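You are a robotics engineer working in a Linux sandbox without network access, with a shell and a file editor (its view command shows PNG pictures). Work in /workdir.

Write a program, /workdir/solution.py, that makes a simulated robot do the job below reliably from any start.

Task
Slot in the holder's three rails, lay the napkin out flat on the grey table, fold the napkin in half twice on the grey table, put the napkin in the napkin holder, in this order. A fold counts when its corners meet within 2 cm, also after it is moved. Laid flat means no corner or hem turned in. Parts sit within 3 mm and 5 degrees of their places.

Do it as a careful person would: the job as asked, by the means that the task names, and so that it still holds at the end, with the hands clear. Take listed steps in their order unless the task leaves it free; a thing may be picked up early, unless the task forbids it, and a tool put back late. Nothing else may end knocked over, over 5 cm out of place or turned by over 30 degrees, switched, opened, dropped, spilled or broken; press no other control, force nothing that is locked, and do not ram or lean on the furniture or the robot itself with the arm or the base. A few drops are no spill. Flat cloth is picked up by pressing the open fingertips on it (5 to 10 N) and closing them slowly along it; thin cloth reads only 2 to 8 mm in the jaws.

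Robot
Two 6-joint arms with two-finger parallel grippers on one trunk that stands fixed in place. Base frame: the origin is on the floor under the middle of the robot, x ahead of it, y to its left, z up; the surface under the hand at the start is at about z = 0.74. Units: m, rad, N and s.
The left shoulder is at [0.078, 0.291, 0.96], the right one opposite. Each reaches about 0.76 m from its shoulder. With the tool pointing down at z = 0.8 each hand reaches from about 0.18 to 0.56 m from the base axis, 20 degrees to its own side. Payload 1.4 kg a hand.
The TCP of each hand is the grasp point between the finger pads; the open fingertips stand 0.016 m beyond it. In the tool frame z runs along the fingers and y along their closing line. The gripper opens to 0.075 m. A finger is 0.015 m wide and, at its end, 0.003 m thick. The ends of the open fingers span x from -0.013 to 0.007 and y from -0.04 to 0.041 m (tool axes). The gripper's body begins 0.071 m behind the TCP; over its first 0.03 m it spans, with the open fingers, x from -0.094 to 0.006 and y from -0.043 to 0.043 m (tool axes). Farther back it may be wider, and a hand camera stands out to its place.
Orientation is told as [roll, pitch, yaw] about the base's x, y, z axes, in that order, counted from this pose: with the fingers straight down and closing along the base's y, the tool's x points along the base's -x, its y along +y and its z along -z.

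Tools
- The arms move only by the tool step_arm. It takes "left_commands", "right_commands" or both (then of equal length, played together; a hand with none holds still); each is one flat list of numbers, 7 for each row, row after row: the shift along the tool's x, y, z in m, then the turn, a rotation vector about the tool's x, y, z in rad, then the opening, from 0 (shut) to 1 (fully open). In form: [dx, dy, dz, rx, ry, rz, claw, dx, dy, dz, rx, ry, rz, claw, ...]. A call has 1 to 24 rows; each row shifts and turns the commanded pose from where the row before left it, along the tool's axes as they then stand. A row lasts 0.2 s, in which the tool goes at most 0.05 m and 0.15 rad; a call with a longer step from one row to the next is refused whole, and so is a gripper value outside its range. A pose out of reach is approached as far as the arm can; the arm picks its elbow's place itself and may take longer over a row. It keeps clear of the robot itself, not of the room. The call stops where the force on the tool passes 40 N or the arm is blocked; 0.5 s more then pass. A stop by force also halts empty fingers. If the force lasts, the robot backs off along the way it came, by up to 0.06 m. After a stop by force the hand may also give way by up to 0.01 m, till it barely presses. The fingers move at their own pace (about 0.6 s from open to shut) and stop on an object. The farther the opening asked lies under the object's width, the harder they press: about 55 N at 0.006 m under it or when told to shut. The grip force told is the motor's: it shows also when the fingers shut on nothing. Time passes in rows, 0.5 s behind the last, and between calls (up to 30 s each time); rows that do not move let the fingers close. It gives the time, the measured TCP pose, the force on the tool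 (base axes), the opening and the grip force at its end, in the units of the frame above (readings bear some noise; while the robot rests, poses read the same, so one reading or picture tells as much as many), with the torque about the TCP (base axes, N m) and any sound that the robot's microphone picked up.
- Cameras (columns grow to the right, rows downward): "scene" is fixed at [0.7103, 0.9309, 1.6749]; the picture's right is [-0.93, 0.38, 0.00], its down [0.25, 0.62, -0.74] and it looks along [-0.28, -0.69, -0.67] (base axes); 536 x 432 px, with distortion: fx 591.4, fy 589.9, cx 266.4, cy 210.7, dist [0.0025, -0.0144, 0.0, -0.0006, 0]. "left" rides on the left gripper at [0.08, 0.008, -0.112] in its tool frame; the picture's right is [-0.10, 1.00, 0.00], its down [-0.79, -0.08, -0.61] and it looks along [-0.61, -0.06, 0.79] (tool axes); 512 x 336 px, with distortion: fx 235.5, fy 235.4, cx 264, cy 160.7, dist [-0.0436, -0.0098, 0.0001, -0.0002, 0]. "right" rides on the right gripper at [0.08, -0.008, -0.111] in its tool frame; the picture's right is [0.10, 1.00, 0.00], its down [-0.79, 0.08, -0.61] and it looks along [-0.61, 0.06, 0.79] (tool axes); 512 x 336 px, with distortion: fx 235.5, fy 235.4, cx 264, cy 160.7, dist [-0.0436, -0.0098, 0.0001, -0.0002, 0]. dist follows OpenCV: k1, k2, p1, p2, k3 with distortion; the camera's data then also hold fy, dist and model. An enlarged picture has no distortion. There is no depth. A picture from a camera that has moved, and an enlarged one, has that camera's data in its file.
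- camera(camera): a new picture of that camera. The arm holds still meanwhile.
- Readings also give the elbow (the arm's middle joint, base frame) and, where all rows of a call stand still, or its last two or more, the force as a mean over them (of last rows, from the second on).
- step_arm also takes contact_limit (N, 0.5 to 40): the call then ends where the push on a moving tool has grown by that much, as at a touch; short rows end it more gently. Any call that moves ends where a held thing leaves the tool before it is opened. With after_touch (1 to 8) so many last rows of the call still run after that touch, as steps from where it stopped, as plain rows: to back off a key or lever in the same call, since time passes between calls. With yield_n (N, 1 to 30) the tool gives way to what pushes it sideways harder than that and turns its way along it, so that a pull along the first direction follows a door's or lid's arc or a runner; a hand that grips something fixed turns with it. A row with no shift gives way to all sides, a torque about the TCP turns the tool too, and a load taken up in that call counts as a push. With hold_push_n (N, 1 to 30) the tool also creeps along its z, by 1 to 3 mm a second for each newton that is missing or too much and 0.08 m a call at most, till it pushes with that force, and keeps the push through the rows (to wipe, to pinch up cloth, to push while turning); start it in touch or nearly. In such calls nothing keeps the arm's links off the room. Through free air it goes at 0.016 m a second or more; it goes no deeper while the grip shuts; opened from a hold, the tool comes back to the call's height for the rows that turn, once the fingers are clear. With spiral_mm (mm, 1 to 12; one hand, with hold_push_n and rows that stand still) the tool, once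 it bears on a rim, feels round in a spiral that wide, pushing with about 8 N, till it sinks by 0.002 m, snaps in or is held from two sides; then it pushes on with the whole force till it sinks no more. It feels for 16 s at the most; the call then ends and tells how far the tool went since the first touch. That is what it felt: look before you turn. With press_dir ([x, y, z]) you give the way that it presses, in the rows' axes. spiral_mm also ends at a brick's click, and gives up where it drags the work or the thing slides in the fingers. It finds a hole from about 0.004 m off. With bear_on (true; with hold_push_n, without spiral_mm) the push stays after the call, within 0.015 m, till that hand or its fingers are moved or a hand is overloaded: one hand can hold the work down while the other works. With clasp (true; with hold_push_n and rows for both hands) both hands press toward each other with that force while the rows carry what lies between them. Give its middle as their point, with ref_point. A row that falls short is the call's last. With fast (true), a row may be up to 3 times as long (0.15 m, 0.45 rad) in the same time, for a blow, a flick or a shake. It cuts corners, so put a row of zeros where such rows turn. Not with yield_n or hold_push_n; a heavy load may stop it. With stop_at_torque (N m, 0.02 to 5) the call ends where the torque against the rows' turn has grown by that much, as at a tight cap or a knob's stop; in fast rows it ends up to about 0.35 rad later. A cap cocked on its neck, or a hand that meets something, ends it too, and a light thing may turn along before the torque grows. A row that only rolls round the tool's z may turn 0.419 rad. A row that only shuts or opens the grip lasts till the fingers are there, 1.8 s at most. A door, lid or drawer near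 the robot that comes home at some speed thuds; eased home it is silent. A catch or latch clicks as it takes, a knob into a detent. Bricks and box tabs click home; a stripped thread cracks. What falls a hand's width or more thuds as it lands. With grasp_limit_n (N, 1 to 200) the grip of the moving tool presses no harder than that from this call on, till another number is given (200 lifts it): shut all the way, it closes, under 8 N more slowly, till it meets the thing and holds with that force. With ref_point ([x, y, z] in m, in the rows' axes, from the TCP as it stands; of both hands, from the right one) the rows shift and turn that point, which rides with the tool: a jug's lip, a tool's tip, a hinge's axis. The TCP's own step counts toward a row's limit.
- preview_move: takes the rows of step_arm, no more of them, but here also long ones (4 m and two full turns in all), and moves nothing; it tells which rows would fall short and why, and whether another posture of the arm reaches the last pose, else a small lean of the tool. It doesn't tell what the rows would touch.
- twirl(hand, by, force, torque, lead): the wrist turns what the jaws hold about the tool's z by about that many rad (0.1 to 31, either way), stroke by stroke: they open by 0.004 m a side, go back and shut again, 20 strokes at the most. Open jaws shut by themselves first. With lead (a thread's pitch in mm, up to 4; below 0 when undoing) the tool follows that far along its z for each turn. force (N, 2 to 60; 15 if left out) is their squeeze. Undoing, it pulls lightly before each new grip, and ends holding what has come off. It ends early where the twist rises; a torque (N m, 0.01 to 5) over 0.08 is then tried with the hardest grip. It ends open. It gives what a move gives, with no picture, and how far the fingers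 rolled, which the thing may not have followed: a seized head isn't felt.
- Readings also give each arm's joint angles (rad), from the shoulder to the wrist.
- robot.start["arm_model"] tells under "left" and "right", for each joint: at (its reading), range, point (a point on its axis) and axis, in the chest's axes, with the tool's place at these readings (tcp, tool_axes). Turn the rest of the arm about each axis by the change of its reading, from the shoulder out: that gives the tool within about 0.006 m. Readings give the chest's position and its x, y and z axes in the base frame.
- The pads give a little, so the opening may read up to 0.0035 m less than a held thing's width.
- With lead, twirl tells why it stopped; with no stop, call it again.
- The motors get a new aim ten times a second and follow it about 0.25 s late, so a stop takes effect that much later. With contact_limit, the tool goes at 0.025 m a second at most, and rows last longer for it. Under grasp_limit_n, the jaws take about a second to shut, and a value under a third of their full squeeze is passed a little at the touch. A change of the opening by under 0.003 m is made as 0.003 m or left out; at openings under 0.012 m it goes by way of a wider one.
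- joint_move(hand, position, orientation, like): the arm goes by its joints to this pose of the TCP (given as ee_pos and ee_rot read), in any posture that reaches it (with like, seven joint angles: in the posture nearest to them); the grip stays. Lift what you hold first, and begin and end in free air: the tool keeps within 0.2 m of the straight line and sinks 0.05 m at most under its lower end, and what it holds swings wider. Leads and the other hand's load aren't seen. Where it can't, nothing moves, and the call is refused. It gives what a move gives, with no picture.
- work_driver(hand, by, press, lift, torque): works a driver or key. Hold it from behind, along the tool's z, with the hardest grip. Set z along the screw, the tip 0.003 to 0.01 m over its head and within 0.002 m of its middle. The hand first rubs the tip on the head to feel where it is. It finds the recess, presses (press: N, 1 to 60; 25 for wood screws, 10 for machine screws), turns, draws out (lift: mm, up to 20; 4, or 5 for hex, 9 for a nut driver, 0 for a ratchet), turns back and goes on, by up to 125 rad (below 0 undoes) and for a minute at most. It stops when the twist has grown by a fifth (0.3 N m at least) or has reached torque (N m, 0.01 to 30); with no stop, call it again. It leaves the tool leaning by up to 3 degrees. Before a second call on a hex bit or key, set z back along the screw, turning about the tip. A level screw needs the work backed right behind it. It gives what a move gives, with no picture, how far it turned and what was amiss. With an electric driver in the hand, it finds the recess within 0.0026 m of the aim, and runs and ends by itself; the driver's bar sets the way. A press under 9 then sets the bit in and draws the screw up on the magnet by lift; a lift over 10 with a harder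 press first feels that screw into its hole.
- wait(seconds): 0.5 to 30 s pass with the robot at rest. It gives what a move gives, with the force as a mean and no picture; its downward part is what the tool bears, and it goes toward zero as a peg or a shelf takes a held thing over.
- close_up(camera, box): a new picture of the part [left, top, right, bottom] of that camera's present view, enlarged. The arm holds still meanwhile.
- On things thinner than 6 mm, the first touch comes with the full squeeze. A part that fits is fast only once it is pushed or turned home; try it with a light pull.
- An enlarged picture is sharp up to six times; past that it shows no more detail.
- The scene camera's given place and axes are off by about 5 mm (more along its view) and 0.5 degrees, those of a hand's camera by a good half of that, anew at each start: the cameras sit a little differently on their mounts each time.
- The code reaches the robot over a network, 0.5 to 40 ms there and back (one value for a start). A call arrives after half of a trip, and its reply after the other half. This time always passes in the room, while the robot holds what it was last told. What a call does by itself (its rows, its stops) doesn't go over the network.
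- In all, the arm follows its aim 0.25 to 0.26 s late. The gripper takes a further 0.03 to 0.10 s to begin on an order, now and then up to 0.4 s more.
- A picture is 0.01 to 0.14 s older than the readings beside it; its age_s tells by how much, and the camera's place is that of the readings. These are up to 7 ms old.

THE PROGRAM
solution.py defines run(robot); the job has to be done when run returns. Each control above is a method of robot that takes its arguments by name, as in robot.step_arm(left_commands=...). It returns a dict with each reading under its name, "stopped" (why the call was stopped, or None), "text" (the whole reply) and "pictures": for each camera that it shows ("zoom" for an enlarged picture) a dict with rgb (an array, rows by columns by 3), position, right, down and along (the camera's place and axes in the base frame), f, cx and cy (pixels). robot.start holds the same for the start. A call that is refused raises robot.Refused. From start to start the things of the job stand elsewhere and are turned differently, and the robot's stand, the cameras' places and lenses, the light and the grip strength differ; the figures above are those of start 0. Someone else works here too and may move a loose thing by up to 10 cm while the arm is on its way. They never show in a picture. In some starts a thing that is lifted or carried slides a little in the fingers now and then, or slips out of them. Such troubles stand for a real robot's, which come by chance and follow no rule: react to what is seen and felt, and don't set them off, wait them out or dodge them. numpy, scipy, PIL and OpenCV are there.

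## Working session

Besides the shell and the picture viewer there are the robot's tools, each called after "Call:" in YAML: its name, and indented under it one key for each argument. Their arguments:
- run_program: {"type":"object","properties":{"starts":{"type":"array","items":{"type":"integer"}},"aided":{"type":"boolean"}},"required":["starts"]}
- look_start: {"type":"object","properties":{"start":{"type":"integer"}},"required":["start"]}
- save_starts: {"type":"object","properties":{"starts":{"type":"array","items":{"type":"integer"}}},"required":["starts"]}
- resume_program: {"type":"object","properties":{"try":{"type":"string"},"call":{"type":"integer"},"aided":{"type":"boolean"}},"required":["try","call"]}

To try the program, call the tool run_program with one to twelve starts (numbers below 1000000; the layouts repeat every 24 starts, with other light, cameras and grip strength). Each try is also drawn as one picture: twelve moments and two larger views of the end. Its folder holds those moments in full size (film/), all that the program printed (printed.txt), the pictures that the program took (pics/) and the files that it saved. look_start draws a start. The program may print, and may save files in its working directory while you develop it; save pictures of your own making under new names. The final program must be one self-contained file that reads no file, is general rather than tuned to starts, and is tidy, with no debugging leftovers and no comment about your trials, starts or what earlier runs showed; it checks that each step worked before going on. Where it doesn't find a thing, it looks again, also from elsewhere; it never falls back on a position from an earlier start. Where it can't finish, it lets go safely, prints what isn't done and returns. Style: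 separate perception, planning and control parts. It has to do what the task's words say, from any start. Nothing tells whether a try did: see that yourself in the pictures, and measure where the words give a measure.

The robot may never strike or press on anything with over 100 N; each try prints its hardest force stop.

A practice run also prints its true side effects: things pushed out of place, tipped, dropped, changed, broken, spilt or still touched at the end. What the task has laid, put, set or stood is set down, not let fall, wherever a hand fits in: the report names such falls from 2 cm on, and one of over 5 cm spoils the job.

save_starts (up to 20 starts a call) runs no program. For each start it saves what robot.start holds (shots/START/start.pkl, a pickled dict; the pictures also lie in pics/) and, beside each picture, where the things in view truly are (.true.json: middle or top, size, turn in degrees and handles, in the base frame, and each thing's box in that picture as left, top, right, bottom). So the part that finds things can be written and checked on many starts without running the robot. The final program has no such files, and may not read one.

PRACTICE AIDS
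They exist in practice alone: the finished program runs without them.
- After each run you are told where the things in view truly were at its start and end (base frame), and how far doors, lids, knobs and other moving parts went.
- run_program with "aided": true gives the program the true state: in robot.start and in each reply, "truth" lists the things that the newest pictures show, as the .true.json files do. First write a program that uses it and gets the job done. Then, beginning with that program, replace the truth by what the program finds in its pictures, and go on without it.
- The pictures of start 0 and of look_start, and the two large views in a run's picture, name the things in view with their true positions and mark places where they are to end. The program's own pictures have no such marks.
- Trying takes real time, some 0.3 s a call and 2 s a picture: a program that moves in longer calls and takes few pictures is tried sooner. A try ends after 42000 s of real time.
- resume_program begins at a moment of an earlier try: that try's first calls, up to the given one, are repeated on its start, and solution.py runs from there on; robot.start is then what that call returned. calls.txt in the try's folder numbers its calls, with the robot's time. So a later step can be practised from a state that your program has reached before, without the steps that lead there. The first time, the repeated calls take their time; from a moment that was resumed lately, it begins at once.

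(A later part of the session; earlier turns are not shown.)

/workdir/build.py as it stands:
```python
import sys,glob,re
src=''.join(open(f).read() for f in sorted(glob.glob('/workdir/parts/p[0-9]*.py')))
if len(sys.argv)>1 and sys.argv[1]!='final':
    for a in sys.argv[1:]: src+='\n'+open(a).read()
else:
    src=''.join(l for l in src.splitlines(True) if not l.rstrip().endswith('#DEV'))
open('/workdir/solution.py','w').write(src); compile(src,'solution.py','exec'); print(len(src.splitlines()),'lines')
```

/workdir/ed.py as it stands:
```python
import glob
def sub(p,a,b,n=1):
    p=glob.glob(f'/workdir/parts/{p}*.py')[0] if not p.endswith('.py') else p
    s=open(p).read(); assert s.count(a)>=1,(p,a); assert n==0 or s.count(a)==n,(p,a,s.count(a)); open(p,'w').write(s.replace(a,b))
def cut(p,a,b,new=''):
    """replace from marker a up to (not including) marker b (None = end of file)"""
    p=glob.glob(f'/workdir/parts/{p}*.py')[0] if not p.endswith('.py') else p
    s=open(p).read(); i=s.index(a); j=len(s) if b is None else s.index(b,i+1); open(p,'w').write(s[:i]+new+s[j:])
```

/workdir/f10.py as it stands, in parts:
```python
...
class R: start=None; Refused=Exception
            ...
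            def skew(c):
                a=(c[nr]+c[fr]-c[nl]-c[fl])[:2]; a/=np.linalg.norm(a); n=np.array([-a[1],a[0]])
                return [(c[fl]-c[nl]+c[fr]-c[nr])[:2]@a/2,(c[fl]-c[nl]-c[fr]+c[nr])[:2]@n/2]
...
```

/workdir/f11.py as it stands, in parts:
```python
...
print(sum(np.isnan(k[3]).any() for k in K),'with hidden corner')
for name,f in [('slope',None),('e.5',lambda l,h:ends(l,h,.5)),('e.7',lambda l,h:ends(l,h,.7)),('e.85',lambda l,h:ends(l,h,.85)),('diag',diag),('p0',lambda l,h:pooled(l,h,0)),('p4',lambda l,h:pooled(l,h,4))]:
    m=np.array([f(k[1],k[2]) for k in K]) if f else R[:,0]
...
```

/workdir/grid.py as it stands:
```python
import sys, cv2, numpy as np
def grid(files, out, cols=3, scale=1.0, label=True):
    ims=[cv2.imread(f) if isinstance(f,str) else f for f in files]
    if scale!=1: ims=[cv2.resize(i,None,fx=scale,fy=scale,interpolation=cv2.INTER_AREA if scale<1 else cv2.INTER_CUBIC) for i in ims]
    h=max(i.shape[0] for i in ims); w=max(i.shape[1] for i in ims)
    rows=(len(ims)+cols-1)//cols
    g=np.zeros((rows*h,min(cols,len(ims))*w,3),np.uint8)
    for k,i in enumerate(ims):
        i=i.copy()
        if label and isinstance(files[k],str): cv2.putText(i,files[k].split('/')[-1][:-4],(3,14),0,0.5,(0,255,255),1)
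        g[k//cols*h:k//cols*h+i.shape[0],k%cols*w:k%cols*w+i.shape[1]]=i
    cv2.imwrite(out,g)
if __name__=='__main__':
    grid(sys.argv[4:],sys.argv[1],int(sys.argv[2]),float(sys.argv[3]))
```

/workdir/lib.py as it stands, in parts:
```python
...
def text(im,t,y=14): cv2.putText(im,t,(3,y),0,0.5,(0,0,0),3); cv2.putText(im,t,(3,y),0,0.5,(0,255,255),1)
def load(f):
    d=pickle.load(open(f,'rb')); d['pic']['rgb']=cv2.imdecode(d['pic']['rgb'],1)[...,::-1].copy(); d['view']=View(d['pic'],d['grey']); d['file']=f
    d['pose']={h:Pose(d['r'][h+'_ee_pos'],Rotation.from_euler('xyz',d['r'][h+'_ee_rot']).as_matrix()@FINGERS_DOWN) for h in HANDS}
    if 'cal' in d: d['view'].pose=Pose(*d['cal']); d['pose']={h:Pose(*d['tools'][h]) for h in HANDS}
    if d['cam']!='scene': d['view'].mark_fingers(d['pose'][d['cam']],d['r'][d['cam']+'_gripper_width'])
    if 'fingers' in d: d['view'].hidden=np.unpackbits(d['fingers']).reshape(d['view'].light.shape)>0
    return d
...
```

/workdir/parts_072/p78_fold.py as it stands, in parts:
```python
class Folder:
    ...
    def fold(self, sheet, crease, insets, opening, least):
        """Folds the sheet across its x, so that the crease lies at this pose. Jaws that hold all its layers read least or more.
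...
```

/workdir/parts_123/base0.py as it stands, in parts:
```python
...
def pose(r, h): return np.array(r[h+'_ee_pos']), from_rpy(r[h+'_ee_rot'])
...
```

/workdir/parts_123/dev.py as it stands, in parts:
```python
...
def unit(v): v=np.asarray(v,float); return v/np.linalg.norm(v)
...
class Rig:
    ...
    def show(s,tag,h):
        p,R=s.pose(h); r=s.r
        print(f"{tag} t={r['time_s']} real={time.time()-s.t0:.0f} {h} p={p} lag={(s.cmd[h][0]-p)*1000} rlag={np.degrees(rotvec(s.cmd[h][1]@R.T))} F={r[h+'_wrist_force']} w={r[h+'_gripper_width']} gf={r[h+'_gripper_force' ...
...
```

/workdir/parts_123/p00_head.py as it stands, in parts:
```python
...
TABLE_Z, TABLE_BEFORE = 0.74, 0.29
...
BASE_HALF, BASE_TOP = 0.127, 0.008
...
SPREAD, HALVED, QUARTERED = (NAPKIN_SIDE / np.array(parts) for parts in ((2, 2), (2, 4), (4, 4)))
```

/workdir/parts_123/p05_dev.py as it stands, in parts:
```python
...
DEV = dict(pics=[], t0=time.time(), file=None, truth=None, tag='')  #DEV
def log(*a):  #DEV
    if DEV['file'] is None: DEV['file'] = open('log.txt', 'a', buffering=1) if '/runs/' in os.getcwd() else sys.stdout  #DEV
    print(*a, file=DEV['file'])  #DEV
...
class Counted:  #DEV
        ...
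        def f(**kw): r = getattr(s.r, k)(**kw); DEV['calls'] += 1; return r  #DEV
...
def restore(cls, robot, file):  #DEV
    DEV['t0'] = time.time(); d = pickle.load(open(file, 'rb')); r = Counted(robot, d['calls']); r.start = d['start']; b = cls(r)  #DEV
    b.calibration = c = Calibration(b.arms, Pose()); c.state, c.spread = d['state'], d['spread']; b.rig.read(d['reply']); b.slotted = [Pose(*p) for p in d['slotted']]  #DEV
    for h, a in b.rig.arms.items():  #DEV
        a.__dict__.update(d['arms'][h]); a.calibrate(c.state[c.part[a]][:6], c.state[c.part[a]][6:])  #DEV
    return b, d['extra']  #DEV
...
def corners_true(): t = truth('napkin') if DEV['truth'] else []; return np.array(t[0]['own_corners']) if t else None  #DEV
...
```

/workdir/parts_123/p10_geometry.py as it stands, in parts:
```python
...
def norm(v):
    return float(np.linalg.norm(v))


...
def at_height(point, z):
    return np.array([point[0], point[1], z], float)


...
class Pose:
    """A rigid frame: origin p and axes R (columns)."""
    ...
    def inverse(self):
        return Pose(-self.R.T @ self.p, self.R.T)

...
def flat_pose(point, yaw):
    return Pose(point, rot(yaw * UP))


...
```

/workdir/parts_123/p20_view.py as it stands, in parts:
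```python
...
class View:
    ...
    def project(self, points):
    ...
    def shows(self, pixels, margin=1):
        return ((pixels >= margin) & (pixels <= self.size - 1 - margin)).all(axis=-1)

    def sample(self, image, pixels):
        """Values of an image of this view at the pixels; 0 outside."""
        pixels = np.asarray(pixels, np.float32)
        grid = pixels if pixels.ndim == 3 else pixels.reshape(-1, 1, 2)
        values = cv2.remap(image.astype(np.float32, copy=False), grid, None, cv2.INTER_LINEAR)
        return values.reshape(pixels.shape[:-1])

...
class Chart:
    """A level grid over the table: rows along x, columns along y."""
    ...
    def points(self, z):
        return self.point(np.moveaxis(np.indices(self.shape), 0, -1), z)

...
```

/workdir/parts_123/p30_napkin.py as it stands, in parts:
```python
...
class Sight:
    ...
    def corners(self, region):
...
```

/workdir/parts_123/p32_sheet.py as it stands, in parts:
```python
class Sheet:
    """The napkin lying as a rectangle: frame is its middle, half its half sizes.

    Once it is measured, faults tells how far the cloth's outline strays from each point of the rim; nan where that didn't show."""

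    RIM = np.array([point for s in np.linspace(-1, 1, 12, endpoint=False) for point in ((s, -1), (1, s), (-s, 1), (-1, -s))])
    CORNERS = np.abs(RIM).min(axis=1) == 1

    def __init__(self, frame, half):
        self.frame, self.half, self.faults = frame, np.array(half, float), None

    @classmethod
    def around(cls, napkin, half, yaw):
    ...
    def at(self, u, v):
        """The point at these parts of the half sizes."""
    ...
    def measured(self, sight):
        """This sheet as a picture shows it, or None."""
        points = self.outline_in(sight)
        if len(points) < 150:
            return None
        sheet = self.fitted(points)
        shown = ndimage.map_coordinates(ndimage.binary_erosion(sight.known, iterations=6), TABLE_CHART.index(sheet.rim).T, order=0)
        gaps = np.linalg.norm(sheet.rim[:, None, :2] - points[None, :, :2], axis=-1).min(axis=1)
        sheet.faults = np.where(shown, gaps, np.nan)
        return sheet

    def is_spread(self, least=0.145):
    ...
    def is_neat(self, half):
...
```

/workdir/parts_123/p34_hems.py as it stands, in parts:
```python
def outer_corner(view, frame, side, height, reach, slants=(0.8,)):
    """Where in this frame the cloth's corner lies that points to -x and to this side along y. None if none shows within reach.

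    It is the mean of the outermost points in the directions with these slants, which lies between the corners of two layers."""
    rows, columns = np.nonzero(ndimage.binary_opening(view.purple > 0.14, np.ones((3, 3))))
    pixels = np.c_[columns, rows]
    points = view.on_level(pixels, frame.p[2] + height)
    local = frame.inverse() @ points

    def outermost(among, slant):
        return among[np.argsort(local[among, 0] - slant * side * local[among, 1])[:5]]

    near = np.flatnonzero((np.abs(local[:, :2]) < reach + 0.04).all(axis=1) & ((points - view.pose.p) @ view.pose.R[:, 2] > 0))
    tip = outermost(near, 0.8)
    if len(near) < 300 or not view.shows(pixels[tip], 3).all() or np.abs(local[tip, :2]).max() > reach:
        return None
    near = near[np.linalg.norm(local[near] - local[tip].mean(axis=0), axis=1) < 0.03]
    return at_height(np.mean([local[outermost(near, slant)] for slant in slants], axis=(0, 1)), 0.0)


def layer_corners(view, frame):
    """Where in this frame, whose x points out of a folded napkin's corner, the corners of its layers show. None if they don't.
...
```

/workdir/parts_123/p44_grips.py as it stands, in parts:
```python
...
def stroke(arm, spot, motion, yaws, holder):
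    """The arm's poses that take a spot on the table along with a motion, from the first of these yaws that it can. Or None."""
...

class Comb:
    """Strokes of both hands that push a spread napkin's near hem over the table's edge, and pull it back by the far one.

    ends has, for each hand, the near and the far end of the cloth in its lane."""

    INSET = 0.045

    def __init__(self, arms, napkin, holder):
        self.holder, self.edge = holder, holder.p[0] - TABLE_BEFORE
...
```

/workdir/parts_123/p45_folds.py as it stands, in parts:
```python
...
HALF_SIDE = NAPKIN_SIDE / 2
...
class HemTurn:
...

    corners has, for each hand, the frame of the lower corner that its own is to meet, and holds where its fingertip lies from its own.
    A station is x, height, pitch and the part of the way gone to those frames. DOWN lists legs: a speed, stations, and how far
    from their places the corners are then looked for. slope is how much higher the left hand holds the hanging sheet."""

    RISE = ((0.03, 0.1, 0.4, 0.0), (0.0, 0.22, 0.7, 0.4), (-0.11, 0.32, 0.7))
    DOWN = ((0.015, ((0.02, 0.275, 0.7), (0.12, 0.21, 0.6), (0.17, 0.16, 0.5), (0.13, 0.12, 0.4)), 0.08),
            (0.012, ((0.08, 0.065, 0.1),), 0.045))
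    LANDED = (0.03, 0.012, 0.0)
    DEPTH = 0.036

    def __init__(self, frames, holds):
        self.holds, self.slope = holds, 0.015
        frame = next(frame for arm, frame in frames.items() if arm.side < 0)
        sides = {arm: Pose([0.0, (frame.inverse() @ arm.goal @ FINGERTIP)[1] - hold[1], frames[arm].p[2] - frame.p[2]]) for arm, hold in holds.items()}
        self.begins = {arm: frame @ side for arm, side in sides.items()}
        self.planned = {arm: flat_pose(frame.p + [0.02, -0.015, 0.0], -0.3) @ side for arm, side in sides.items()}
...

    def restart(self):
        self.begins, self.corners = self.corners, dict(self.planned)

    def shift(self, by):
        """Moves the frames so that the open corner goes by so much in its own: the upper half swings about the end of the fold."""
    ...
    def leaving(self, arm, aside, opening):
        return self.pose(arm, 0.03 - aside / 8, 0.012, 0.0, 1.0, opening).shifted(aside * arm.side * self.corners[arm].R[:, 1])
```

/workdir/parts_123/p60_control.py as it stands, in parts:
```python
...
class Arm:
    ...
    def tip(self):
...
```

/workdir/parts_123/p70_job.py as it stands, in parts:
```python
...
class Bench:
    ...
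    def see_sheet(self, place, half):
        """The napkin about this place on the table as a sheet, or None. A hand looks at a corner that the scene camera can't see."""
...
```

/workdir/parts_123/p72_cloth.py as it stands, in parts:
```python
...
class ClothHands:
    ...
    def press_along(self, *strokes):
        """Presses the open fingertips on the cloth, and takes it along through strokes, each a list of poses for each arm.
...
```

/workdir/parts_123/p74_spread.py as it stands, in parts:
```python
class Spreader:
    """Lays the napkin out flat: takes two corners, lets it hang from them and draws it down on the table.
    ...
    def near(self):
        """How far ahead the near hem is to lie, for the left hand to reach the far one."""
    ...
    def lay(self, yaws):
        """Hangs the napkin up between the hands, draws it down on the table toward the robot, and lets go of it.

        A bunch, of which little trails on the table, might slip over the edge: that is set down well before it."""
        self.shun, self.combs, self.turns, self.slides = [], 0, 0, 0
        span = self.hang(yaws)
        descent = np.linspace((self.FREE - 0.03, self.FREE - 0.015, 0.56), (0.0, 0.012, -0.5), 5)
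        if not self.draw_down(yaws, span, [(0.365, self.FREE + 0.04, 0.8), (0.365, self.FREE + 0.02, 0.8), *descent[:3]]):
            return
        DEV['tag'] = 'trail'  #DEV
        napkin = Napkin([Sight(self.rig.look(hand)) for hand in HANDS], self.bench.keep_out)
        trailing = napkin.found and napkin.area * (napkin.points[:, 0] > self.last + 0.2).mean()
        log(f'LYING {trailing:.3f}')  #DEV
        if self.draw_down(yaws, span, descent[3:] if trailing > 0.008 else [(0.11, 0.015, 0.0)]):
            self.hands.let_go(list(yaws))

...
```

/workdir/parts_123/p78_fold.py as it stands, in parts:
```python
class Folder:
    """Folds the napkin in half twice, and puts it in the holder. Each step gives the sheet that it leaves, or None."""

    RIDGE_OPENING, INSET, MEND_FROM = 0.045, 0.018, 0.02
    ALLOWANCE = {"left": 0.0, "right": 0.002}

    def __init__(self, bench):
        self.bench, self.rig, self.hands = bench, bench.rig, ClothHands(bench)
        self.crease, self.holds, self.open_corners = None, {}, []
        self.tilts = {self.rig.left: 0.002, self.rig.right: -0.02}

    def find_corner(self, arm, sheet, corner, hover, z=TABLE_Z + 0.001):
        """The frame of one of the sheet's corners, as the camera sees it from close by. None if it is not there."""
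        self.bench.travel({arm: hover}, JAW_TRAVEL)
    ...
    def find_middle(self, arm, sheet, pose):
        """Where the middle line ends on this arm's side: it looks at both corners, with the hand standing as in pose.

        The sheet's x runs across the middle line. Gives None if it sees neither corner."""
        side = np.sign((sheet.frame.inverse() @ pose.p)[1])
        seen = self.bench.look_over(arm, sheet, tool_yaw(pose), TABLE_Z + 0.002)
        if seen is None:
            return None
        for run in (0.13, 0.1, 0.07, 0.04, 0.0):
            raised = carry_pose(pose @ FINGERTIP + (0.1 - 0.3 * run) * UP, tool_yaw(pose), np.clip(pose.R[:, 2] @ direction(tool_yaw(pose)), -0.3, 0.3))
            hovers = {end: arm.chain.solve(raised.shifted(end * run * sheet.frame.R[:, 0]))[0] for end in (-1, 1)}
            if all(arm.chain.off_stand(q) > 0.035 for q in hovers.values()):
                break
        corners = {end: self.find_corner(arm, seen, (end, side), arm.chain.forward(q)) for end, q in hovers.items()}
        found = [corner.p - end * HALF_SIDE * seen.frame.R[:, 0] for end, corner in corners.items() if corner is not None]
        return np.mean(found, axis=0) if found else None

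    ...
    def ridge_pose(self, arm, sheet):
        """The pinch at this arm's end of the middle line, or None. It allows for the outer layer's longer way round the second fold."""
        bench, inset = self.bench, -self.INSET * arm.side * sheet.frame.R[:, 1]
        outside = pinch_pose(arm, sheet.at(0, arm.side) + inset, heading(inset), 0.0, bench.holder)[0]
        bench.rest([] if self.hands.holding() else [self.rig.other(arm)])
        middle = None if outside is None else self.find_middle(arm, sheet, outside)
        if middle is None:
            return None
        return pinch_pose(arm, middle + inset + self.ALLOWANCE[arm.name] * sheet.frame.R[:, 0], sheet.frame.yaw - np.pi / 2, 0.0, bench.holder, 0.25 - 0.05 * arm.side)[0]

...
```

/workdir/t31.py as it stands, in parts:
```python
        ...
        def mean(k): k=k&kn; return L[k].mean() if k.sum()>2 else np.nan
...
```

```bash
cd /workdir && for r in 114_start169 121_start201 121_start203 122_start222 122_start228 123_start251 123_start259; do echo $r $(grep -B12 "CHECKPOINT flat" runs/$r/log.txt | grep -o "real=[0-9]*\|flat_[0-9]*" | grep -B1 flat | grep -v "^--" | tr '\n' ' '); done; cat parts/p60* | sed -n 1,246p | grep -v "#DEV" | sed -n 95,246p
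```

```text
114_start169 real=516 flat_224 real=2217 flat_768
121_start201 real=592 flat_233 real=1419 flat_519
121_start203 real=740 flat_288 real=1369 flat_491
122_start222 real=408 flat_220 real=1741 flat_589
122_start228 real=2113 flat_720 real=3160 flat_1033
123_start251 real=676 flat_262 real=2813 flat_857
123_start259 real=811 flat_320
class Rig:
    """The robot's arms and cameras."""

    def __init__(self, robot):
        self.robot = robot
        self.arms = {name: Arm(name, robot.start) for name in HANDS}
        self.left, self.right = self.arms["left"], self.arms["right"]
        self.grey = {name: View(picture).grey for name, picture in robot.start["pictures"].items()}
        self.scene, self.scene_error = View(robot.start["pictures"]["scene"]), Pose()
        self.reply = robot.start

    def other(self, arm):
        return self.left if arm is self.right else self.right

    def read(self, reply):
        self.reply = reply
        for arm in self.arms.values():
            arm.read(reply)

    def look(self, camera, box=None):
        if box is None:
            reply = self.robot.camera(camera=camera)
        else:
            reply = self.robot.close_up(camera=camera, box=[int(v) for v in box])
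        picture = reply["pictures"][camera if box is None else "zoom"]
        view = View(picture, self.grey[camera])
        if camera in self.arms:
            arm = self.arms[camera]
            arm.read_camera(view.pose)
            view.pose = arm.pose @ arm.mount
            view.mark_fingers(arm.pose, arm.width)
        else:
            view.pose = self.scene_error @ view.pose
        for arm in self.arms.values():
            if arm.name != camera:
                view.mark_balls(arm.chain.body(arm.q))
        return view

    def zoom(self, point, reach, camera="scene", view=None):
        """An enlarged picture of the level square that reaches so far round the point. A hand's camera needs its present view."""
        view = view or self.scene
        pixels = view.project(box_corners(point, (reach, reach, 0.0)))
        low = np.clip(pixels.min(axis=0), 0, view.size - 41)
        return self.look(camera, np.r_[low, np.clip(pixels.max(axis=0), low + 40, view.size - 1)])

    def move(self, *legs, speed=0.035, settle=0.0, free=True, **options):
        """Runs legs, each a dict from arm to Way, the arms in step. speed is in metres a row.

        With settle, it corrects the end till it is that near. A move in free air that falls short
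        is tried once more. Tells whether it ran to its end."""
        tracks = {arm: [] for arm in self.arms.values() if any(arm in leg for leg in legs)}
        for number, leg in enumerate(legs):
            count = max(self.rows_for(arm, way, speed) for arm, way in leg.items())
            parts = np.arange(1, count + 1) / count
            if number == len(legs) - 1 and count > 1:
                parts = np.r_[parts[:-1], 1 - 0.3 / count, 1.0]
            for arm, track in tracks.items():
                track += self.track(arm, leg.get(arm, Way(push=arm.push)), parts)
        ends = {arm: Way(arm.goal, arm.opening) for arm in tracks}
        done = self.play(tracks, **options)
        if free and not done and not self.reply["stopped"]:
            done = self.move(ends, speed=speed, free=False)
        if done and settle:
            self.settle(list(tracks), settle)
        return done

    def go(self, arm, pose=None, opening=None, push=(0.0, 0.0, 0.0), swing=False, **options):
        return self.move({arm: Way(pose, opening, push, swing)}, **options)

    def settle(self, arms, within, tries=3):
        for _ in range(tries):
            off = [arm for arm in arms if norm(arm.miss) > within or arm.goal.gap(arm.pose)[1] > 8 * within]
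            if not off:
                return
            self.play({arm: [(arm.trim(), arm.opening)] for arm in off})

    @staticmethod
    def rows_for(arm, way, speed):
        q = arm.goal_q if way.pose is None else arm.chain.solve(way.pose, None if way.swing else arm.goal_q)[0]
        shift, turn = arm.goal.gap(arm.chain.forward(q))
        turn = max(turn, np.abs(q - arm.goal_q).max() * (1.0 if way.swing else 0.5))
        jaws = 0.0 if way.opening is None else abs(way.opening - arm.opening)
        return int(np.ceil(max(shift / speed, turn / min(0.13, 6 * speed), norm(way.push - arm.push) / 4,
                               jaws / speed if speed < 0.01 else 0.0, 0.5)))

    @staticmethod
    def track(arm, way, parts):
        """The aims and openings of one leg: straight, or by the joints if it is a swing."""
        begin, begin_q, push, opening = arm.goal, arm.goal_q, arm.push, arm.opening
        end = begin if way.pose is None else way.pose
        end_q = arm.chain.solve(end)[0] if way.swing else None
        arm.opening = opening if way.opening is None else float(np.clip(way.opening, 0, JAW_TRAVEL))
        rows = []
        for part in parts:
            if way.swing:
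                q = begin_q + part * (end_q - begin_q)
            else:
                q = arm.chain.solve(begin.toward(end, part), arm.goal_q)[0]
            rows.append((arm.advance(q, push + part * (way.push - push)), opening + part * (arm.opening - opening)))
        return rows

    def play(self, tracks, **options):
        """Sends tracks of (aim, opening) as rows that keep to the robot's limits."""
        rows = {arm: [] for arm in tracks}
        last = {arm: arm.aim_q for arm in tracks}
        for aims in zip(*tracks.values()):
            gaps = [arm.told.forward(last[arm]).gap(arm.told.forward(q)) for arm, (q, _) in zip(tracks, aims)]
            count = int(np.ceil(max(max(shift / 0.047, turn / 0.143, 0.5) for shift, turn in gaps)))
            for arm, (q, opening) in zip(tracks, aims):
                for before, after in zip(np.linspace(last[arm], q, count + 1), np.linspace(last[arm], q, count + 1)[1:]):
                    step = arm.told.forward(before).inverse() @ arm.told.forward(after)
                    rows[arm].append((after, [*step.p, *rotvec(step.R), opening / JAW_TRAVEL]))
                last[arm] = q
        for first in range(0, len(next(iter(rows.values()))), 24):
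            chunks = {arm: rows[arm][first:first + 24] for arm in rows}
            self.read(self.robot.step_arm(**{arm.name + "_commands": [float(v) for _, row in chunk for v in row]
                                             for arm, chunk in chunks.items()}, **options))
            for arm, chunk in chunks.items():
                arm.aim_q = chunk[-1][0]
            if self.reply["stopped"]:
                for arm in chunks:
                    arm.restart()
                return False
            short = [arm for arm in chunks if arm.name + " hand out of reach" in self.reply["text"]]
            if short:
                for arm in chunks:
                    arm.restart()
                    self.resync(arm)
                return False
        return True

    def resync(self, arm):
        """Sets the robot's command to where the arm is. Tells whether the robot took that."""
        try:
            reply = self.robot.joint_move(hand=arm.name, position=self.reply[arm.name + "_ee_pos"],
                                          orientation=self.reply[arm.name + "_ee_rot"], like=self.reply[arm.name + "_joint angles"])
        except self.robot.Refused:
            return False
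        arm.restart()
        self.read(reply)
        return True

    def renew(self, arm):
        """Commands an arm in free air anew, if it rests farther from its goal than friction accounts for."""
        goal = arm.goal
        if (np.abs(arm.goal_q - arm.q) > 1.2 * arm.AHEAD).any() and self.resync(arm):
            self.go(arm, goal, free=False)
```

```bash
cd /workdir && sed -i "s/('e.5',lambda l,h:ends(l,h,.5)),('e.7',lambda l,h:ends(l,h,.7)),('e.85',lambda l,h:ends(l,h,.85)),('diag',diag),/('p8',lambda l,h:pooled(l,h,8)),('p16',lambda l,h:pooled(l,h,16)),('p32',lambda l,h:pooled(l,h,32)),/" f11.py && python f11.py && cat > e1.py <<'E'
from ed import *
sub('p34','''    near = near[np.linalg.norm(local[near] - local[tip].mean(axis=0), axis=1) < 0.03]
''','''    near = near[np.linalg.norm(local[near] - local[tip[0]], axis=1) < 0.03]
''')
sub('p32','''strays from each point of the rim; nan where that didn't show."""''','''strays from each point of the rim; nan where that didn't show.
    skew tells how far the weave is drawn awry: by so much the hem ahead lies to the right of the one behind."""''')
sub('p32','''self.frame, self.half, self.faults = frame, np.array(half, float), None''','''self.frame, self.half, self.faults, self.skew = frame, np.array(half, float), None, 0.0''')
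sub('p32','''        sheet.faults = np.where(shown, gaps, np.nan)
        return sheet
''','''        sheet.faults, sheet.skew = np.where(shown, gaps, np.nan), sheet.skew_of(points)
        return sheet

    def skew_of(self, points):
        """The skew, from how far the outline reaches beyond the rim at the ends of one diagonal and falls short at the other's."""
        local = (self.frame.inverse() @ points)[:, :2]
        parts = np.sign(local).prod(axis=1) * np.abs(local / self.half).min(axis=1).clip(0.01, 1)
        return -4 * parts ** 17 @ (np.abs(local) - self.half).max(axis=1) / (parts ** 18).sum()
''')
sub('p44','''class Comb:''','''def plan_shear(arms, sheet, by, holder):
    """A stroke of both hands that draws out one diagonal of the spread napkin, to add so much to its skew. None if the arms can't."""
    strokes = {}
    for arm in arms:
        spot = sheet.at(-0.66 * arm.side * np.sign(by), 0.66 * arm.side)
        motion = Pose((0.004 + 0.35 * abs(by)) * unit(spot - sheet.frame.p))
        strokes[arm] = stroke(arm, spot, motion, -arm.side * np.array([0.7, 0.4, 1.0, 0.0]), holder)
    return strokes if all(strokes.values()) else None


class Comb:''')
sub('p74','trailing > 0.008','trailing > 0.0045')
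sub('p45','''    def restart(self):
        self.begins, self.corners = self.corners, dict(self.planned)

''','')
sub('p45','LANDED = (0.03, 0.012, 0.0)','LANDED = (0.034, 0.012, 0.0)')
sub('p45','self.pose(arm, 0.03 - aside / 8,','self.pose(arm, self.LANDED[0] - aside / 8,')
sub('p78','''        found = [corner.p - end * HALF_SIDE * seen.frame.R[:, 0] for end, corner in corners.items() if corner is not None]
        return np.mean(found, axis=0) if found else None''','''        found = {end: corner.p - end * HALF_SIDE * seen.frame.R[:, 0] for end, corner in corners.items() if corner is not None}
        return np.average(list(found.values()), axis=0, weights=[3 - end for end in found]) if found else None''')
sub('p78','''The sheet's x runs across the middle line. Gives None if it sees neither corner."""''','''The sheet's x runs across the middle line; the arm is surer of the near corner. Gives None if it sees neither."""''')
sub('p78','''    ALLOWANCE = {"left": 0.0, "right": 0.002}
''','')
sub('p78','RIDGE_OPENING, INSET, MEND_FROM = 0.045, 0.018, 0.02','RIDGE_OPENING, INSET, ALLOWANCE, MEND_FROM = 0.045, 0.018, 0.002, 0.02')
sub('p78','self.ALLOWANCE[arm.name]','self.ALLOWANCE')
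sub('p78''','''or None. It allows for the outer layer's longer way round the second fold."""''','''or None. It allows for the hand's giving way as it presses."""''')
E
sed -i "s/sub('p78''','''or None/sub('p78','''or None/" e1.py && python e1.py && cat > exp.py <<'E'
@guarded
def run(robot):
    b,extra=restore(Bench,robot,'/workdir/runs/122_start222/ck_flat_220.pkl'); DEV['limit']=600
    S=Spreader(b)
    def see():
        s=b.see_sheet(Pose(S.middle),SPREAD); c=s.frame.inverse()@corners_true(); t=-(np.ptp(c@[1,1,0])-np.ptp(c@[1,-1,0]))/2
        log('SKEW',round(s.skew*1000,1),'true',round(t*1000,1),s.is_neat(SPREAD)); return s
    for by in (.012,.012,-.012,-.012,.02):
        s=see(); st=plan_shear(b.arms,s,by,b.holder); log('SHEAR',by,bool(st))
        if st: S.hands.press_along(st)
    see()
E
python build.py expc.py exp.py
```

```text
16 with hidden corner
slope [0.57 0.84 0.59] 5.47 vs truth 5.7 3.7
p8 [0.58 0.95 0.57] 5.37 vs truth 5.6 3.0
p16 [0.32 0.94 0.58] 5.53 vs truth 5.9 3.1
p32 [-0.12  0.88  0.6 ] 5.96 vs truth 6.6 3.1
p0 [0.51 0.85 0.58] 5.5 vs truth 5.7 3.7
p4 [0.65 0.93 0.57] 5.37 vs truth 5.5 3.4
3304 lines
```

Call:
resume_program:
  try: "122_start222"
  call: 220
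  aided: true

```text
start 222: the program ran to its end; ended at 400 s after 66 calls; force stops 0; side effects: none; picture: runs/124_start222/film.png
truly, at the start (base frame, m): rhinestone rail middle [0.229, 0.191, 0.752], turned 97.0 degrees; rhinestone rail middle [0.286, 0.133, 0.752], turned -93.0 degrees; rhinestone rail middle [0.339, 0.021, 0.752], turned -90.0 degrees; napkin middle [0.435, -0.24, 0.757], its own corners [[0.47, -0.215, 0.741], [0.519, -0.275, 0.741], [0.443, -0.365, 0.741], [0.34, -0.149, 0.742]], 32% lying open; grey table top [0.545, -0.17, 0.74], turned -90.0 degrees; napkin holder top [0.49, 0.105, 0.748], turned -90.0 degrees; napkin holder middle [0.49, 0.105, 0.766], turned -90.0 degrees; little drawer middle [0.294, 0.355, 0.755], turned -90.0 degrees; little drawer middle [0.449, 0.315, 0.755], turned -90.0 degrees
truly, at the end (base frame, m): rhinestone rail middle [0.489, -0.009, 0.76], turned -180.0 degrees; rhinestone rail middle [0.488, 0.221, 0.76], turned 0.0 degrees; rhinestone rail middle [0.604, 0.107, 0.76], turned -90.0 degrees; napkin middle [0.379, -0.249, 0.741], its own corners [[0.557, -0.094, 0.743], [0.534, -0.426, 0.741], [0.202, -0.404, 0.741], [0.23, -0.075, 0.752]], 100% lying open; grey table top [0.545, -0.17, 0.74], turned -90.0 degrees; napkin holder top [0.489, 0.106, 0.748], turned -90.0 degrees; little drawer middle [0.294, 0.48, 0.755], turned -90.0 degrees; little drawer middle [0.294, 0.355, 0.755], turned -90.0 degrees; chest top middle [0.455, 0.458, 0.755], turned -90.0 degrees; little drawer middle [0.449, 0.315, 0.755], turned -90.0 degrees; chest base middle [0.445, 0.63, 0.812], turned -90.0 degrees; red tape gun middle [0.399, -0.676, 0.769], turned 10.0 degrees; chest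 leaflet middle [0.694, 0.48, 0.873], turned -90.0 degrees; napkin holder middle [0.489, 0.106, 0.766], turned -90.0 degrees
```

```bash
cd /workdir; grep "SKEW\|SHEAR\|SHEET\|ERROR\|Error" runs/124_*/log.txt | cut -c1-110; grep -B3 "z-comb$" runs/124_*/log.txt | grep "t=" | cut -c1-110
```

```text
SHEET [ 371. -239.] -0.05 [330. 323.] rim [10.  7.  7.  7.  7.] unseen 0 place [ 385. -227.] 0.0
SKEW -8.2 true -7.7 True
SHEAR 0.012 True
SHEET [ 372. -240.] -0.05 [331. 325.] rim [10.  5.  5.  4.  4.] unseen 0 place [ 385. -227.] 0.0
SKEW -6.2 true -5.6 True
SHEAR 0.012 True
SHEET [ 372. -240.] -0.05 [330. 327.] rim [9. 4. 4. 4. 3.] unseen 0 place [ 385. -227.] 0.0
SKEW -5.0 true -4.6 True
SHEAR -0.012 True
SHEET [ 371. -242.] -0.06 [328. 326.] rim [11.  4.  4.  4.  4.] unseen 0 place [ 385. -227.] 0.0
SKEW -7.2 true -7.0 True
SHEAR -0.012 True
SHEET [ 371. -243.] -0.07 [328. 326.] rim [12.  5.  5.  4.  4.] unseen 0 place [ 385. -227.] 0.0
SKEW -8.2 true -8.5 True
SHEAR 0.02 True
SHEET [ 372. -244.] -0.07 [329. 328.] rim [10.  4.  3.  3.  3.] unseen 0 place [ 385. -227.] 0.0
SKEW -5.2 true -4.9 True
    t=309.7 real=30 l n=3 tip=[ 266.1 -127.5  742.6] miss=[-6.3  4.8 -0.8] rot=[ 1.1  1.1 -0.5] lag=[ 15.   7.
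    t=309.7 real=30 r n=3 tip=[ 475.9 -355.8  737.6] miss=[ 2.7 -2.9 -0.1] rot=[-0.2 -0.5 -0.1] lag=[-15.  52.
    t=330.5 real=67 l n=3 tip=[ 267.7 -124.6  742.8] miss=[-5.4  4.6 -1.1] rot=[ 1.1  1.1 -0.5] lag=[ 13.  11.
    t=330.5 real=67 r n=3 tip=[ 477.2 -356.1  737.8] miss=[ 3.  -3.  -0.8] rot=[-0.4 -0.3 -0.3] lag=[-13.  58.
    t=350.1 real=103 l n=3 tip=[ 489.1 -141.5  744.9] miss=[ 3.4  3.8 -0.5] rot=[ 0.5 -0.3  0.9] lag=[-14.  39
    t=350.1 real=103 r n=3 tip=[ 253.5 -344.6  741.4] miss=[-2.3 -3.7 -0.7] rot=[-1.   0.9 -0.1] lag=[-14.   2
    t=371.9 real=140 l n=3 tip=[ 492.5 -145.6  745.1] miss=[ 3.9  3.6 -0.8] rot=[ 0.3 -0.4  0.4] lag=[-16.  31
    t=371.9 real=140 r n=3 tip=[ 249.3 -345.1  741.1] miss=[-2.9 -2.9  0. ] rot=[-1.3  0.6  0. ] lag=[ -7.  -5
    t=393.0 real=174 l n=3 tip=[ 268.9 -127.8  743.1] miss=[-7.6  6.4 -1.2] rot=[ 1.5  1.2 -0.5] lag=[ 16.   8
    t=393.0 real=174 r n=3 tip=[ 474.2 -361.5  737.9] miss=[ 3.1 -3.6  0.2] rot=[-0.3 -0.4  0.1] lag=[-15.  54
```

```bash
cd /workdir && python - <<'E'
from ed import *
sub('p44','(0.004 + 0.35 * abs(by))','(0.009 + 0.6 * abs(by))')
E
sed -i 's/(.012,.012,-.012,-.012,.02)/(.015,-.015,.025,-.025)/' exp.py && python build.py expc.py exp.py
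```

```text
3304 lines
```

Call:
resume_program:
  try: "122_start222"
  call: 220
  aided: true

```text
start 222: the program ran to its end; ended at 379 s after 52 calls; force stops 0; side effects: none; picture: runs/125_start222/film.png
truly, at the start (base frame, m): rhinestone rail middle [0.229, 0.191, 0.752], turned 97.0 degrees; rhinestone rail middle [0.286, 0.133, 0.752], turned -93.0 degrees; rhinestone rail middle [0.339, 0.021, 0.752], turned -90.0 degrees; napkin middle [0.435, -0.24, 0.757], its own corners [[0.47, -0.215, 0.741], [0.519, -0.275, 0.741], [0.443, -0.365, 0.741], [0.34, -0.149, 0.742]], 32% lying open; grey table top [0.545, -0.17, 0.74], turned -90.0 degrees; napkin holder top [0.49, 0.105, 0.748], turned -90.0 degrees; napkin holder middle [0.49, 0.105, 0.766], turned -90.0 degrees; little drawer middle [0.294, 0.355, 0.755], turned -90.0 degrees; little drawer middle [0.449, 0.315, 0.755], turned -90.0 degrees
truly, at the end (base frame, m): rhinestone rail middle [0.489, -0.009, 0.76], turned -180.0 degrees; rhinestone rail middle [0.488, 0.221, 0.76], turned 0.0 degrees; rhinestone rail middle [0.604, 0.107, 0.76], turned -90.0 degrees; napkin middle [0.38, -0.25, 0.741], its own corners [[0.564, -0.101, 0.747], [0.524, -0.429, 0.741], [0.204, -0.403, 0.741], [0.24, -0.078, 0.752]], 95% lying open; grey table top [0.545, -0.17, 0.74], turned -90.0 degrees; napkin holder top [0.489, 0.106, 0.748], turned -90.0 degrees; little drawer middle [0.294, 0.48, 0.755], turned -90.0 degrees; little drawer middle [0.294, 0.355, 0.755], turned -90.0 degrees; chest top middle [0.455, 0.458, 0.755], turned -90.0 degrees; little drawer middle [0.449, 0.315, 0.755], turned -90.0 degrees; chest base middle [0.445, 0.63, 0.812], turned -90.0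 degrees; red tape gun middle [0.399, -0.676, 0.769], turned 10.0 degrees; pearl cap middle [0.305, 0.73, 0.753], turned -90.0 degrees; pearl cap middle [0.255, 0.73, 0.753], turned -90.0 degrees; grooved post middle [0.375, 0.755, 0.807], turned -90.0 degrees; pearl cap middle [0.305, 0.78, 0.753], turned -90.0 degrees
```

```bash
cd /workdir; grep "SKEW\|SHEAR\|SHEET\|ERROR\|Error" runs/125_*/log.txt | cut -c1-90; grep -B3 "z-comb$" runs/125_*/log.txt | grep "t=" | cut -c1-80; grep "NAPKIN z-comb" runs/125_*/log.txt | cut -c15-120; python sv.py '125_*' scene z-check 5 0.6
```

```text
SHEET [ 371. -239.] -0.05 [330. 323.] rim [10.  8.  7.  7.  7.] unseen 0 place [ 385. -227
SKEW -8.3 true -7.7 True
SHEAR 0.015 True
SHEET [ 373. -240.] -0.03 [330. 329.] rim [7. 5. 3. 2. 2.] unseen 0 place [ 385. -227.] 0.
SKEW 2.6 true 3.0 True
SHEAR -0.015 True
SHEET [ 370. -244.] -0.07 [321. 324.] rim [11.  7.  6.  5.  4.] unseen 0 place [ 385. -227
SKEW -11.3 true -9.3 False
SHEAR 0.025 True
SHEET [ 373. -246.] -0.08 [326. 329.] rim [6. 6. 6. 4. 3.] unseen 0 place [ 385. -227.] 0.
SKEW 6.4 true 6.5 True
SHEAR -0.025 True
SHEET [ 372. -246.] -0.1 [317. 322.] rim [11.  9.  8.  6.  6.] unseen 0 place [ 385. -227.
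SKEW -16.0 true -13.0 False
    t=309.0 real=30 l n=5 tip=[ 264.5 -122.4  742.4] miss=[-8.   8.5 -0.5] rot=[
    t=309.0 real=30 r n=5 tip=[ 482.  -362.1  738.1] miss=[ 3.2 -3.6 -0.7] rot=[
    t=331.3 real=69 l n=3 tip=[ 488.4 -135.7  745.1] miss=[ 9.   8.5 -0.5] rot=[
    t=331.3 real=69 r n=3 tip=[ 245.6 -353.1  741.4] miss=[-2.4 -4.2 -0.5] rot=[
    t=352.1 real=107 l n=4 tip=[ 268.6 -121.5  742.5] miss=[-11.    9.9  -0.7] r
    t=352.1 real=107 r n=4 tip=[ 478.6 -373.2  737.9] miss=[ 4.7 -5.5 -0.3] rot=
    t=372.0 real=144 l n=3 tip=[ 500.5 -142.3  745.3] miss=[ 8.   6.6 -0.2] rot=
    t=372.0 real=144 r n=3 tip=[ 241.6 -354.5  741.1] miss=[-3.8 -5.4 -0.2] rot=
open 1.0 top 0.752 [[551, -84, 744], [546, -419, 741], [211, -404, 741], [221, -72, 752]] sides [330. 335.
open 0.96 top 0.752 [[555, -95, 750], [529, -423, 741], [199, -410, 741], [230, -82, 752]] sides [325. 329
open 1.0 top 0.752 [[558, -103, 744], [539, -436, 741], [205, -403, 741], [228, -71, 752]] sides [332. 334
open 0.94 top 0.752 [[563, -105, 749], [522, -429, 741], [195, -410, 741], [238, -85, 752]] sides [326. 32
5
```

View /workdir/view/a.png

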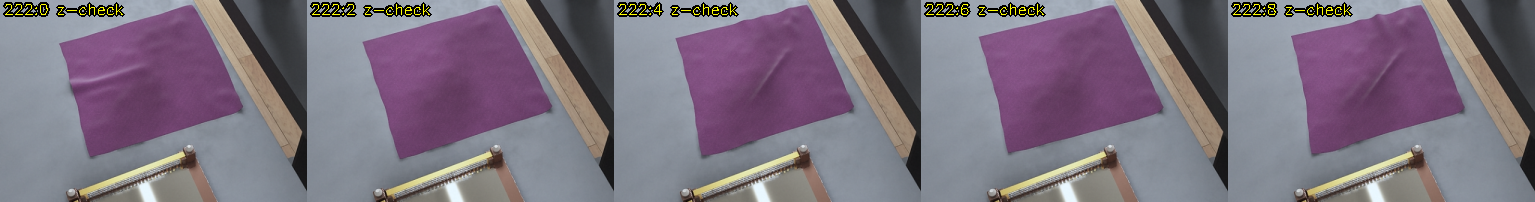

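```bash
cd /workdir && grep -H "^GAP \(holder\|table\)" runs/1[12]*/log.txt | sed 's/runs\///; s/\/log.txt:/ /; s/_start/:/' | awk '/top/{t=$(NF-2)} /table-top/{if (t>24) printf "[%s T %s/%s] ", $1,t,$NF} /low/{ if ($(NF-2)>20 || $NF>20) printf "%s %s top %s low %s true %s | ", $1, substr($3,1,1), t, $(NF-2), $NF} END {print ""}'; python sv.py '112_start165,123_start263,123_start249,123_start257,122_start236,122_start234,123_start245,123_start243,123_start241' left s-holder-low 4 0.7
```

```text
[114:168 T 26/27] 114:174 t top 5 low 7 true 56 | [118:190 T 39/44] 122:236 t top 15 low 22 true 22 | 122:238 t top 13 low 15 true 117 | 123:241 t top 12 low 13 true 21 | 123:243 t top 5 low 6 true 22 | 123:245 t top 8 low 13 true 30 | 123:245 h top 16 low 23 true 25 | 123:249 h top 12 low 22 true 14 | 123:251 t top 5 low 9 true 31 | 123:257 t top 9 low 8 true 24 | 123:257 t top 8 low 8 true 24 | 123:257 h top 6 low 31 true 14 | 123:257 h top 6 low 24 true 14 | 123:263 t top 5 low 7 true 21 | 123:263 h top 5 low 6 true 34 | 
10
```

View /workdir/view/a.png

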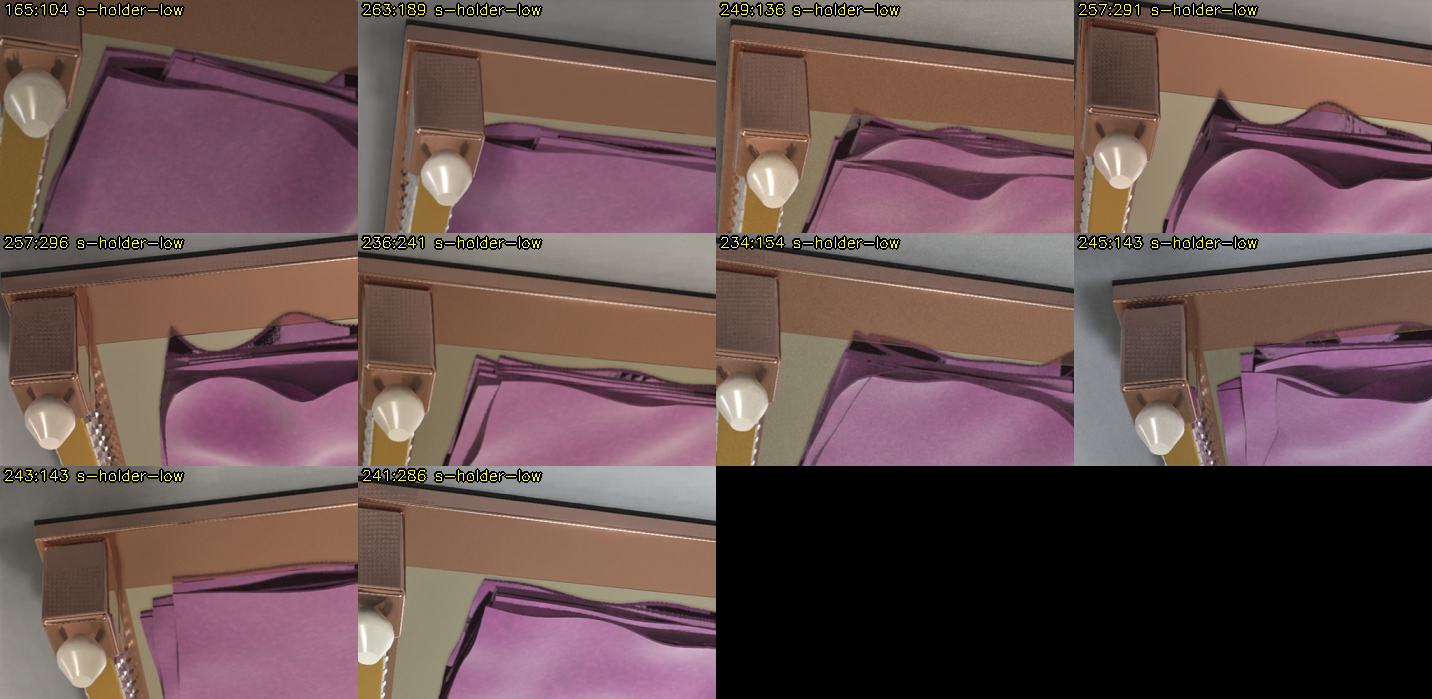

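```bash
cd /workdir && cat > f12.py <<'E'
from lib import *
import re,ast,io,contextlib
class R: start=None; Refused=Exception
def g(l): return np.array(ast.literal_eval(re.search(r'(\[\[.*\]\])',l)[1]),float)
items=[]
for run in sum([sorted(glob.glob('runs/'+x)) for x in '11[0-9]_*,12[0-3]_*'.split(',')],[]):
    for l in open(run+'/log.txt'):
        if l.startswith('NAPKIN '): c=g(l)/1000
        if l.startswith('SHEET'):
            m=re.match(r'SHEET \[(.*?)\] (\S+) \[(.*?)\]',l); S=(np.array(m[1].split(),float)/1000,float(m[2]),np.array(m[3].split(),float)/2000)
        m=re.match(r'  pic (\d+) \w+ s-(holder|table)-(low|top)',l)
        if m: items.append((run,int(m[1]),m[2],m[3],S,c))
pickle.dump(items,open('low.pkl','wb')); print(len(items))
E
python f12.py; cat > f13.py <<'E'
from lib import *
items=[i for i in pickle.load(open('low.pkl','rb')) if i[2:4]==(sys.argv[1],sys.argv[2])]; out=[]
def step_in(view,frame):
    chart=Chart((-0.075,-0.03),(0.03,0.03),0.00025)
    pixels=view.project(frame@chart.points(0.002)); shown=view.shows(pixels,4)
    cloth=view.sample(view.purple,pixels)>0.14
    shade=view.sample(np.log(view.rgb.sum(axis=2,dtype=np.float32)+30),pixels)
    along,across=(ndimage.gaussian_filter(shade,1.5,order=o) for o in((1,0),(0,1)))
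    e=np.clip(-along-0.7*np.abs(across),0,None)*np.roll(cloth,5,0)*ndimage.binary_erosion(shown,iterations=6)
    s=ndimage.uniform_filter(e,(6,14))*100
    return chart,shade,cloth,s,view.sample(view.rgb[...,0],pixels),pixels
for run,n,where,kind,S,c in items:
    v=load(f'{run}/rec/{n:03d}.pkl')['view']; z=TABLE_Z+BASE_TOP*(where=='holder')
    sh=Sheet(flat_pose(at_height(S[0],z),S[1]),S[2]); f=flat_pose(sh.at(1,-1),S[1]); d=flat_pose(f.p,S[1]-np.pi/4)
    if norm(c.mean(0)-f.p)>.08: continue
    lc=layer_corners(v,d)
    if lc is None: continue
    P=f.inverse()@(d@lc); x0=P[:,0].max()
    chart,shade,cloth,s,_,px=step_in(v,f); X=chart.points(0)[...,0]; s=s*(X<x0-.019)*(X>x0-.055)
    i=np.unravel_index(s.argmax(),s.shape); t=(f.inverse()@c)[:,0]; t=np.sort(t.max()-t)[1:]*1000
    im=cv2.remap(np.ascontiguousarray(v.rgb[...,::-1]).astype(np.uint8),px[...,0].astype(np.float32),px[...,1].astype(np.float32),1); cv2.circle(im,(int(i[1]),int(i[0])),22,(0,255,0),1)
    im=np.ascontiguousarray(im.transpose(1,0,2)[::-1][40:210,40:400]); lab=f'{run[-3:]} s{s.max():.1f} at{(x0-X[i])*1000:.0f} {t.round().astype(int)}'; text(im,lab); out.append((s.max(),lab,im))
out.sort(key=lambda o:-o[0]); print(' | '.join(o[1] for o in out)); grid([o[2] for o in out[:16]],'view/a.png',4)
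E
python f13.py table low; python f13.py holder top;  python f13.py holder low
```

```text
197
209 s9.8 at52 [ 2  7 12] | 238 s6.8 at55 [33 43 86] | 201 s5.4 at43 [ 5  6 12] | 257 s2.0 at50 [ 6  7 19] | 221 s1.6 at49 [5 8 9] | 257 s1.1 at50 [ 5  6 18] | 236 s0.8 at46 [0 8 9] | 251 s0.8 at53 [ 2  5 29] | 194 s0.7 at33 [4 7 9] | 241 s0.7 at23 [ 7  9 18] | 263 s0.6 at20 [ 2  3 11] | 241 s0.6 at30 [ 8 10 19] | 234 s0.6 at51 [ 2  6 10] | 172 s0.6 at26 [ 4  4 13] | 175 s0.6 at31 [0 3 7] | 218 s0.6 at55 [0 0 9] | 171 s0.6 at35 [ 3  4 13] | 224 s0.6 at39 [1 2 9] | 245 s0.6 at47 [ 1  3 15] | 177 s0.5 at40 [ 7 13 15] | 174 s0.5 at53 [18 19 30] | 243 s0.5 at32 [ 1  5 21] | 173 s0.5 at20 [ 7 15 16] | 211 s0.5 at30 [ 7 10 12] | 174 s0.5 at19 [18 19 30] | 230 s0.5 at53 [ 2  7 10] | 185 s0.5 at31 [ 7 10 15] | 195 s0.5 at44 [2 3 7] | 263 s0.4 at54 [ 1 11 21] | 194 s0.4 at23 [ 0  4 15] | 236 s0.4 at44 [ 0  9 17] | 177 s0.4 at32 [ 7 13 15] | 170 s0.4 at36 [ 9 10 14] | 170 s0.4 at22 [ 9 10 14] | 172 s0.3 at54 [ 4  4 13] | 173 s0.3 at23 [ 7 15 16] | 249 s0.3 at52 [0 4 5] | 222 s0.3 at26 [ 4  5 18] | 171 s0.2 at37 [ 3  4 13] | 175 s0.1 at29 [0 3 7]
263 s15.1 at20 [ 2 22 28] | 263 s12.9 at20 [ 2 22 28] | 174 s1.2 at21 [12 15 27] | 236 s0.9 at31 [1 6 8] | 257 s0.9 at41 [1 3 8] | 172 s0.8 at30 [2 6 7] | 257 s0.8 at44 [1 3 8] | 243 s0.8 at27 [ 5  8 13] | 251 s0.7 at37 [ 3  5 10] | 245 s0.7 at20 [10 15 22] | 234 s0.7 at30 [3 8 8] | 230 s0.7 at23 [1 5 6] | 245 s0.7 at37 [10 15 22] | 177 s0.7 at32 [2 5 5] | 249 s0.7 at22 [3 5 7] | 243 s0.7 at22 [ 5  8 13] | 170 s0.7 at27 [2 4 5] | 263 s0.6 at54 [ 2 26 33] | 175 s0.6 at46 [2 3 4] | 224 s0.6 at47 [0 4 6] | 241 s0.5 at55 [2 3 3] | 173 s0.5 at32 [0 2 5]
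257 s7.1 at34 [1 3 8] | 245 s6.3 at40 [10 15 22] | 236 s6.2 at53 [1 6 8] | 263 s5.7 at19 [ 2 26 33] | 234 s5.2 at31 [3 8 8] | 257 s3.0 at31 [1 3 8] | 251 s2.8 at33 [ 3  5 10] | 224 s1.9 at30 [0 4 6] | 173 s0.9 at48 [0 2 5] | 177 s0.8 at44 [2 5 5] | 243 s0.7 at22 [ 5  8 13] | 249 s0.7 at43 [3 5 7] | 172 s0.6 at20 [2 6 7] | 230 s0.6 at25 [1 5 6] | 241 s0.6 at53 [2 3 3] | 170 s0.5 at52 [2 4 5] | 175 s0.5 at47 [2 3 4]
```

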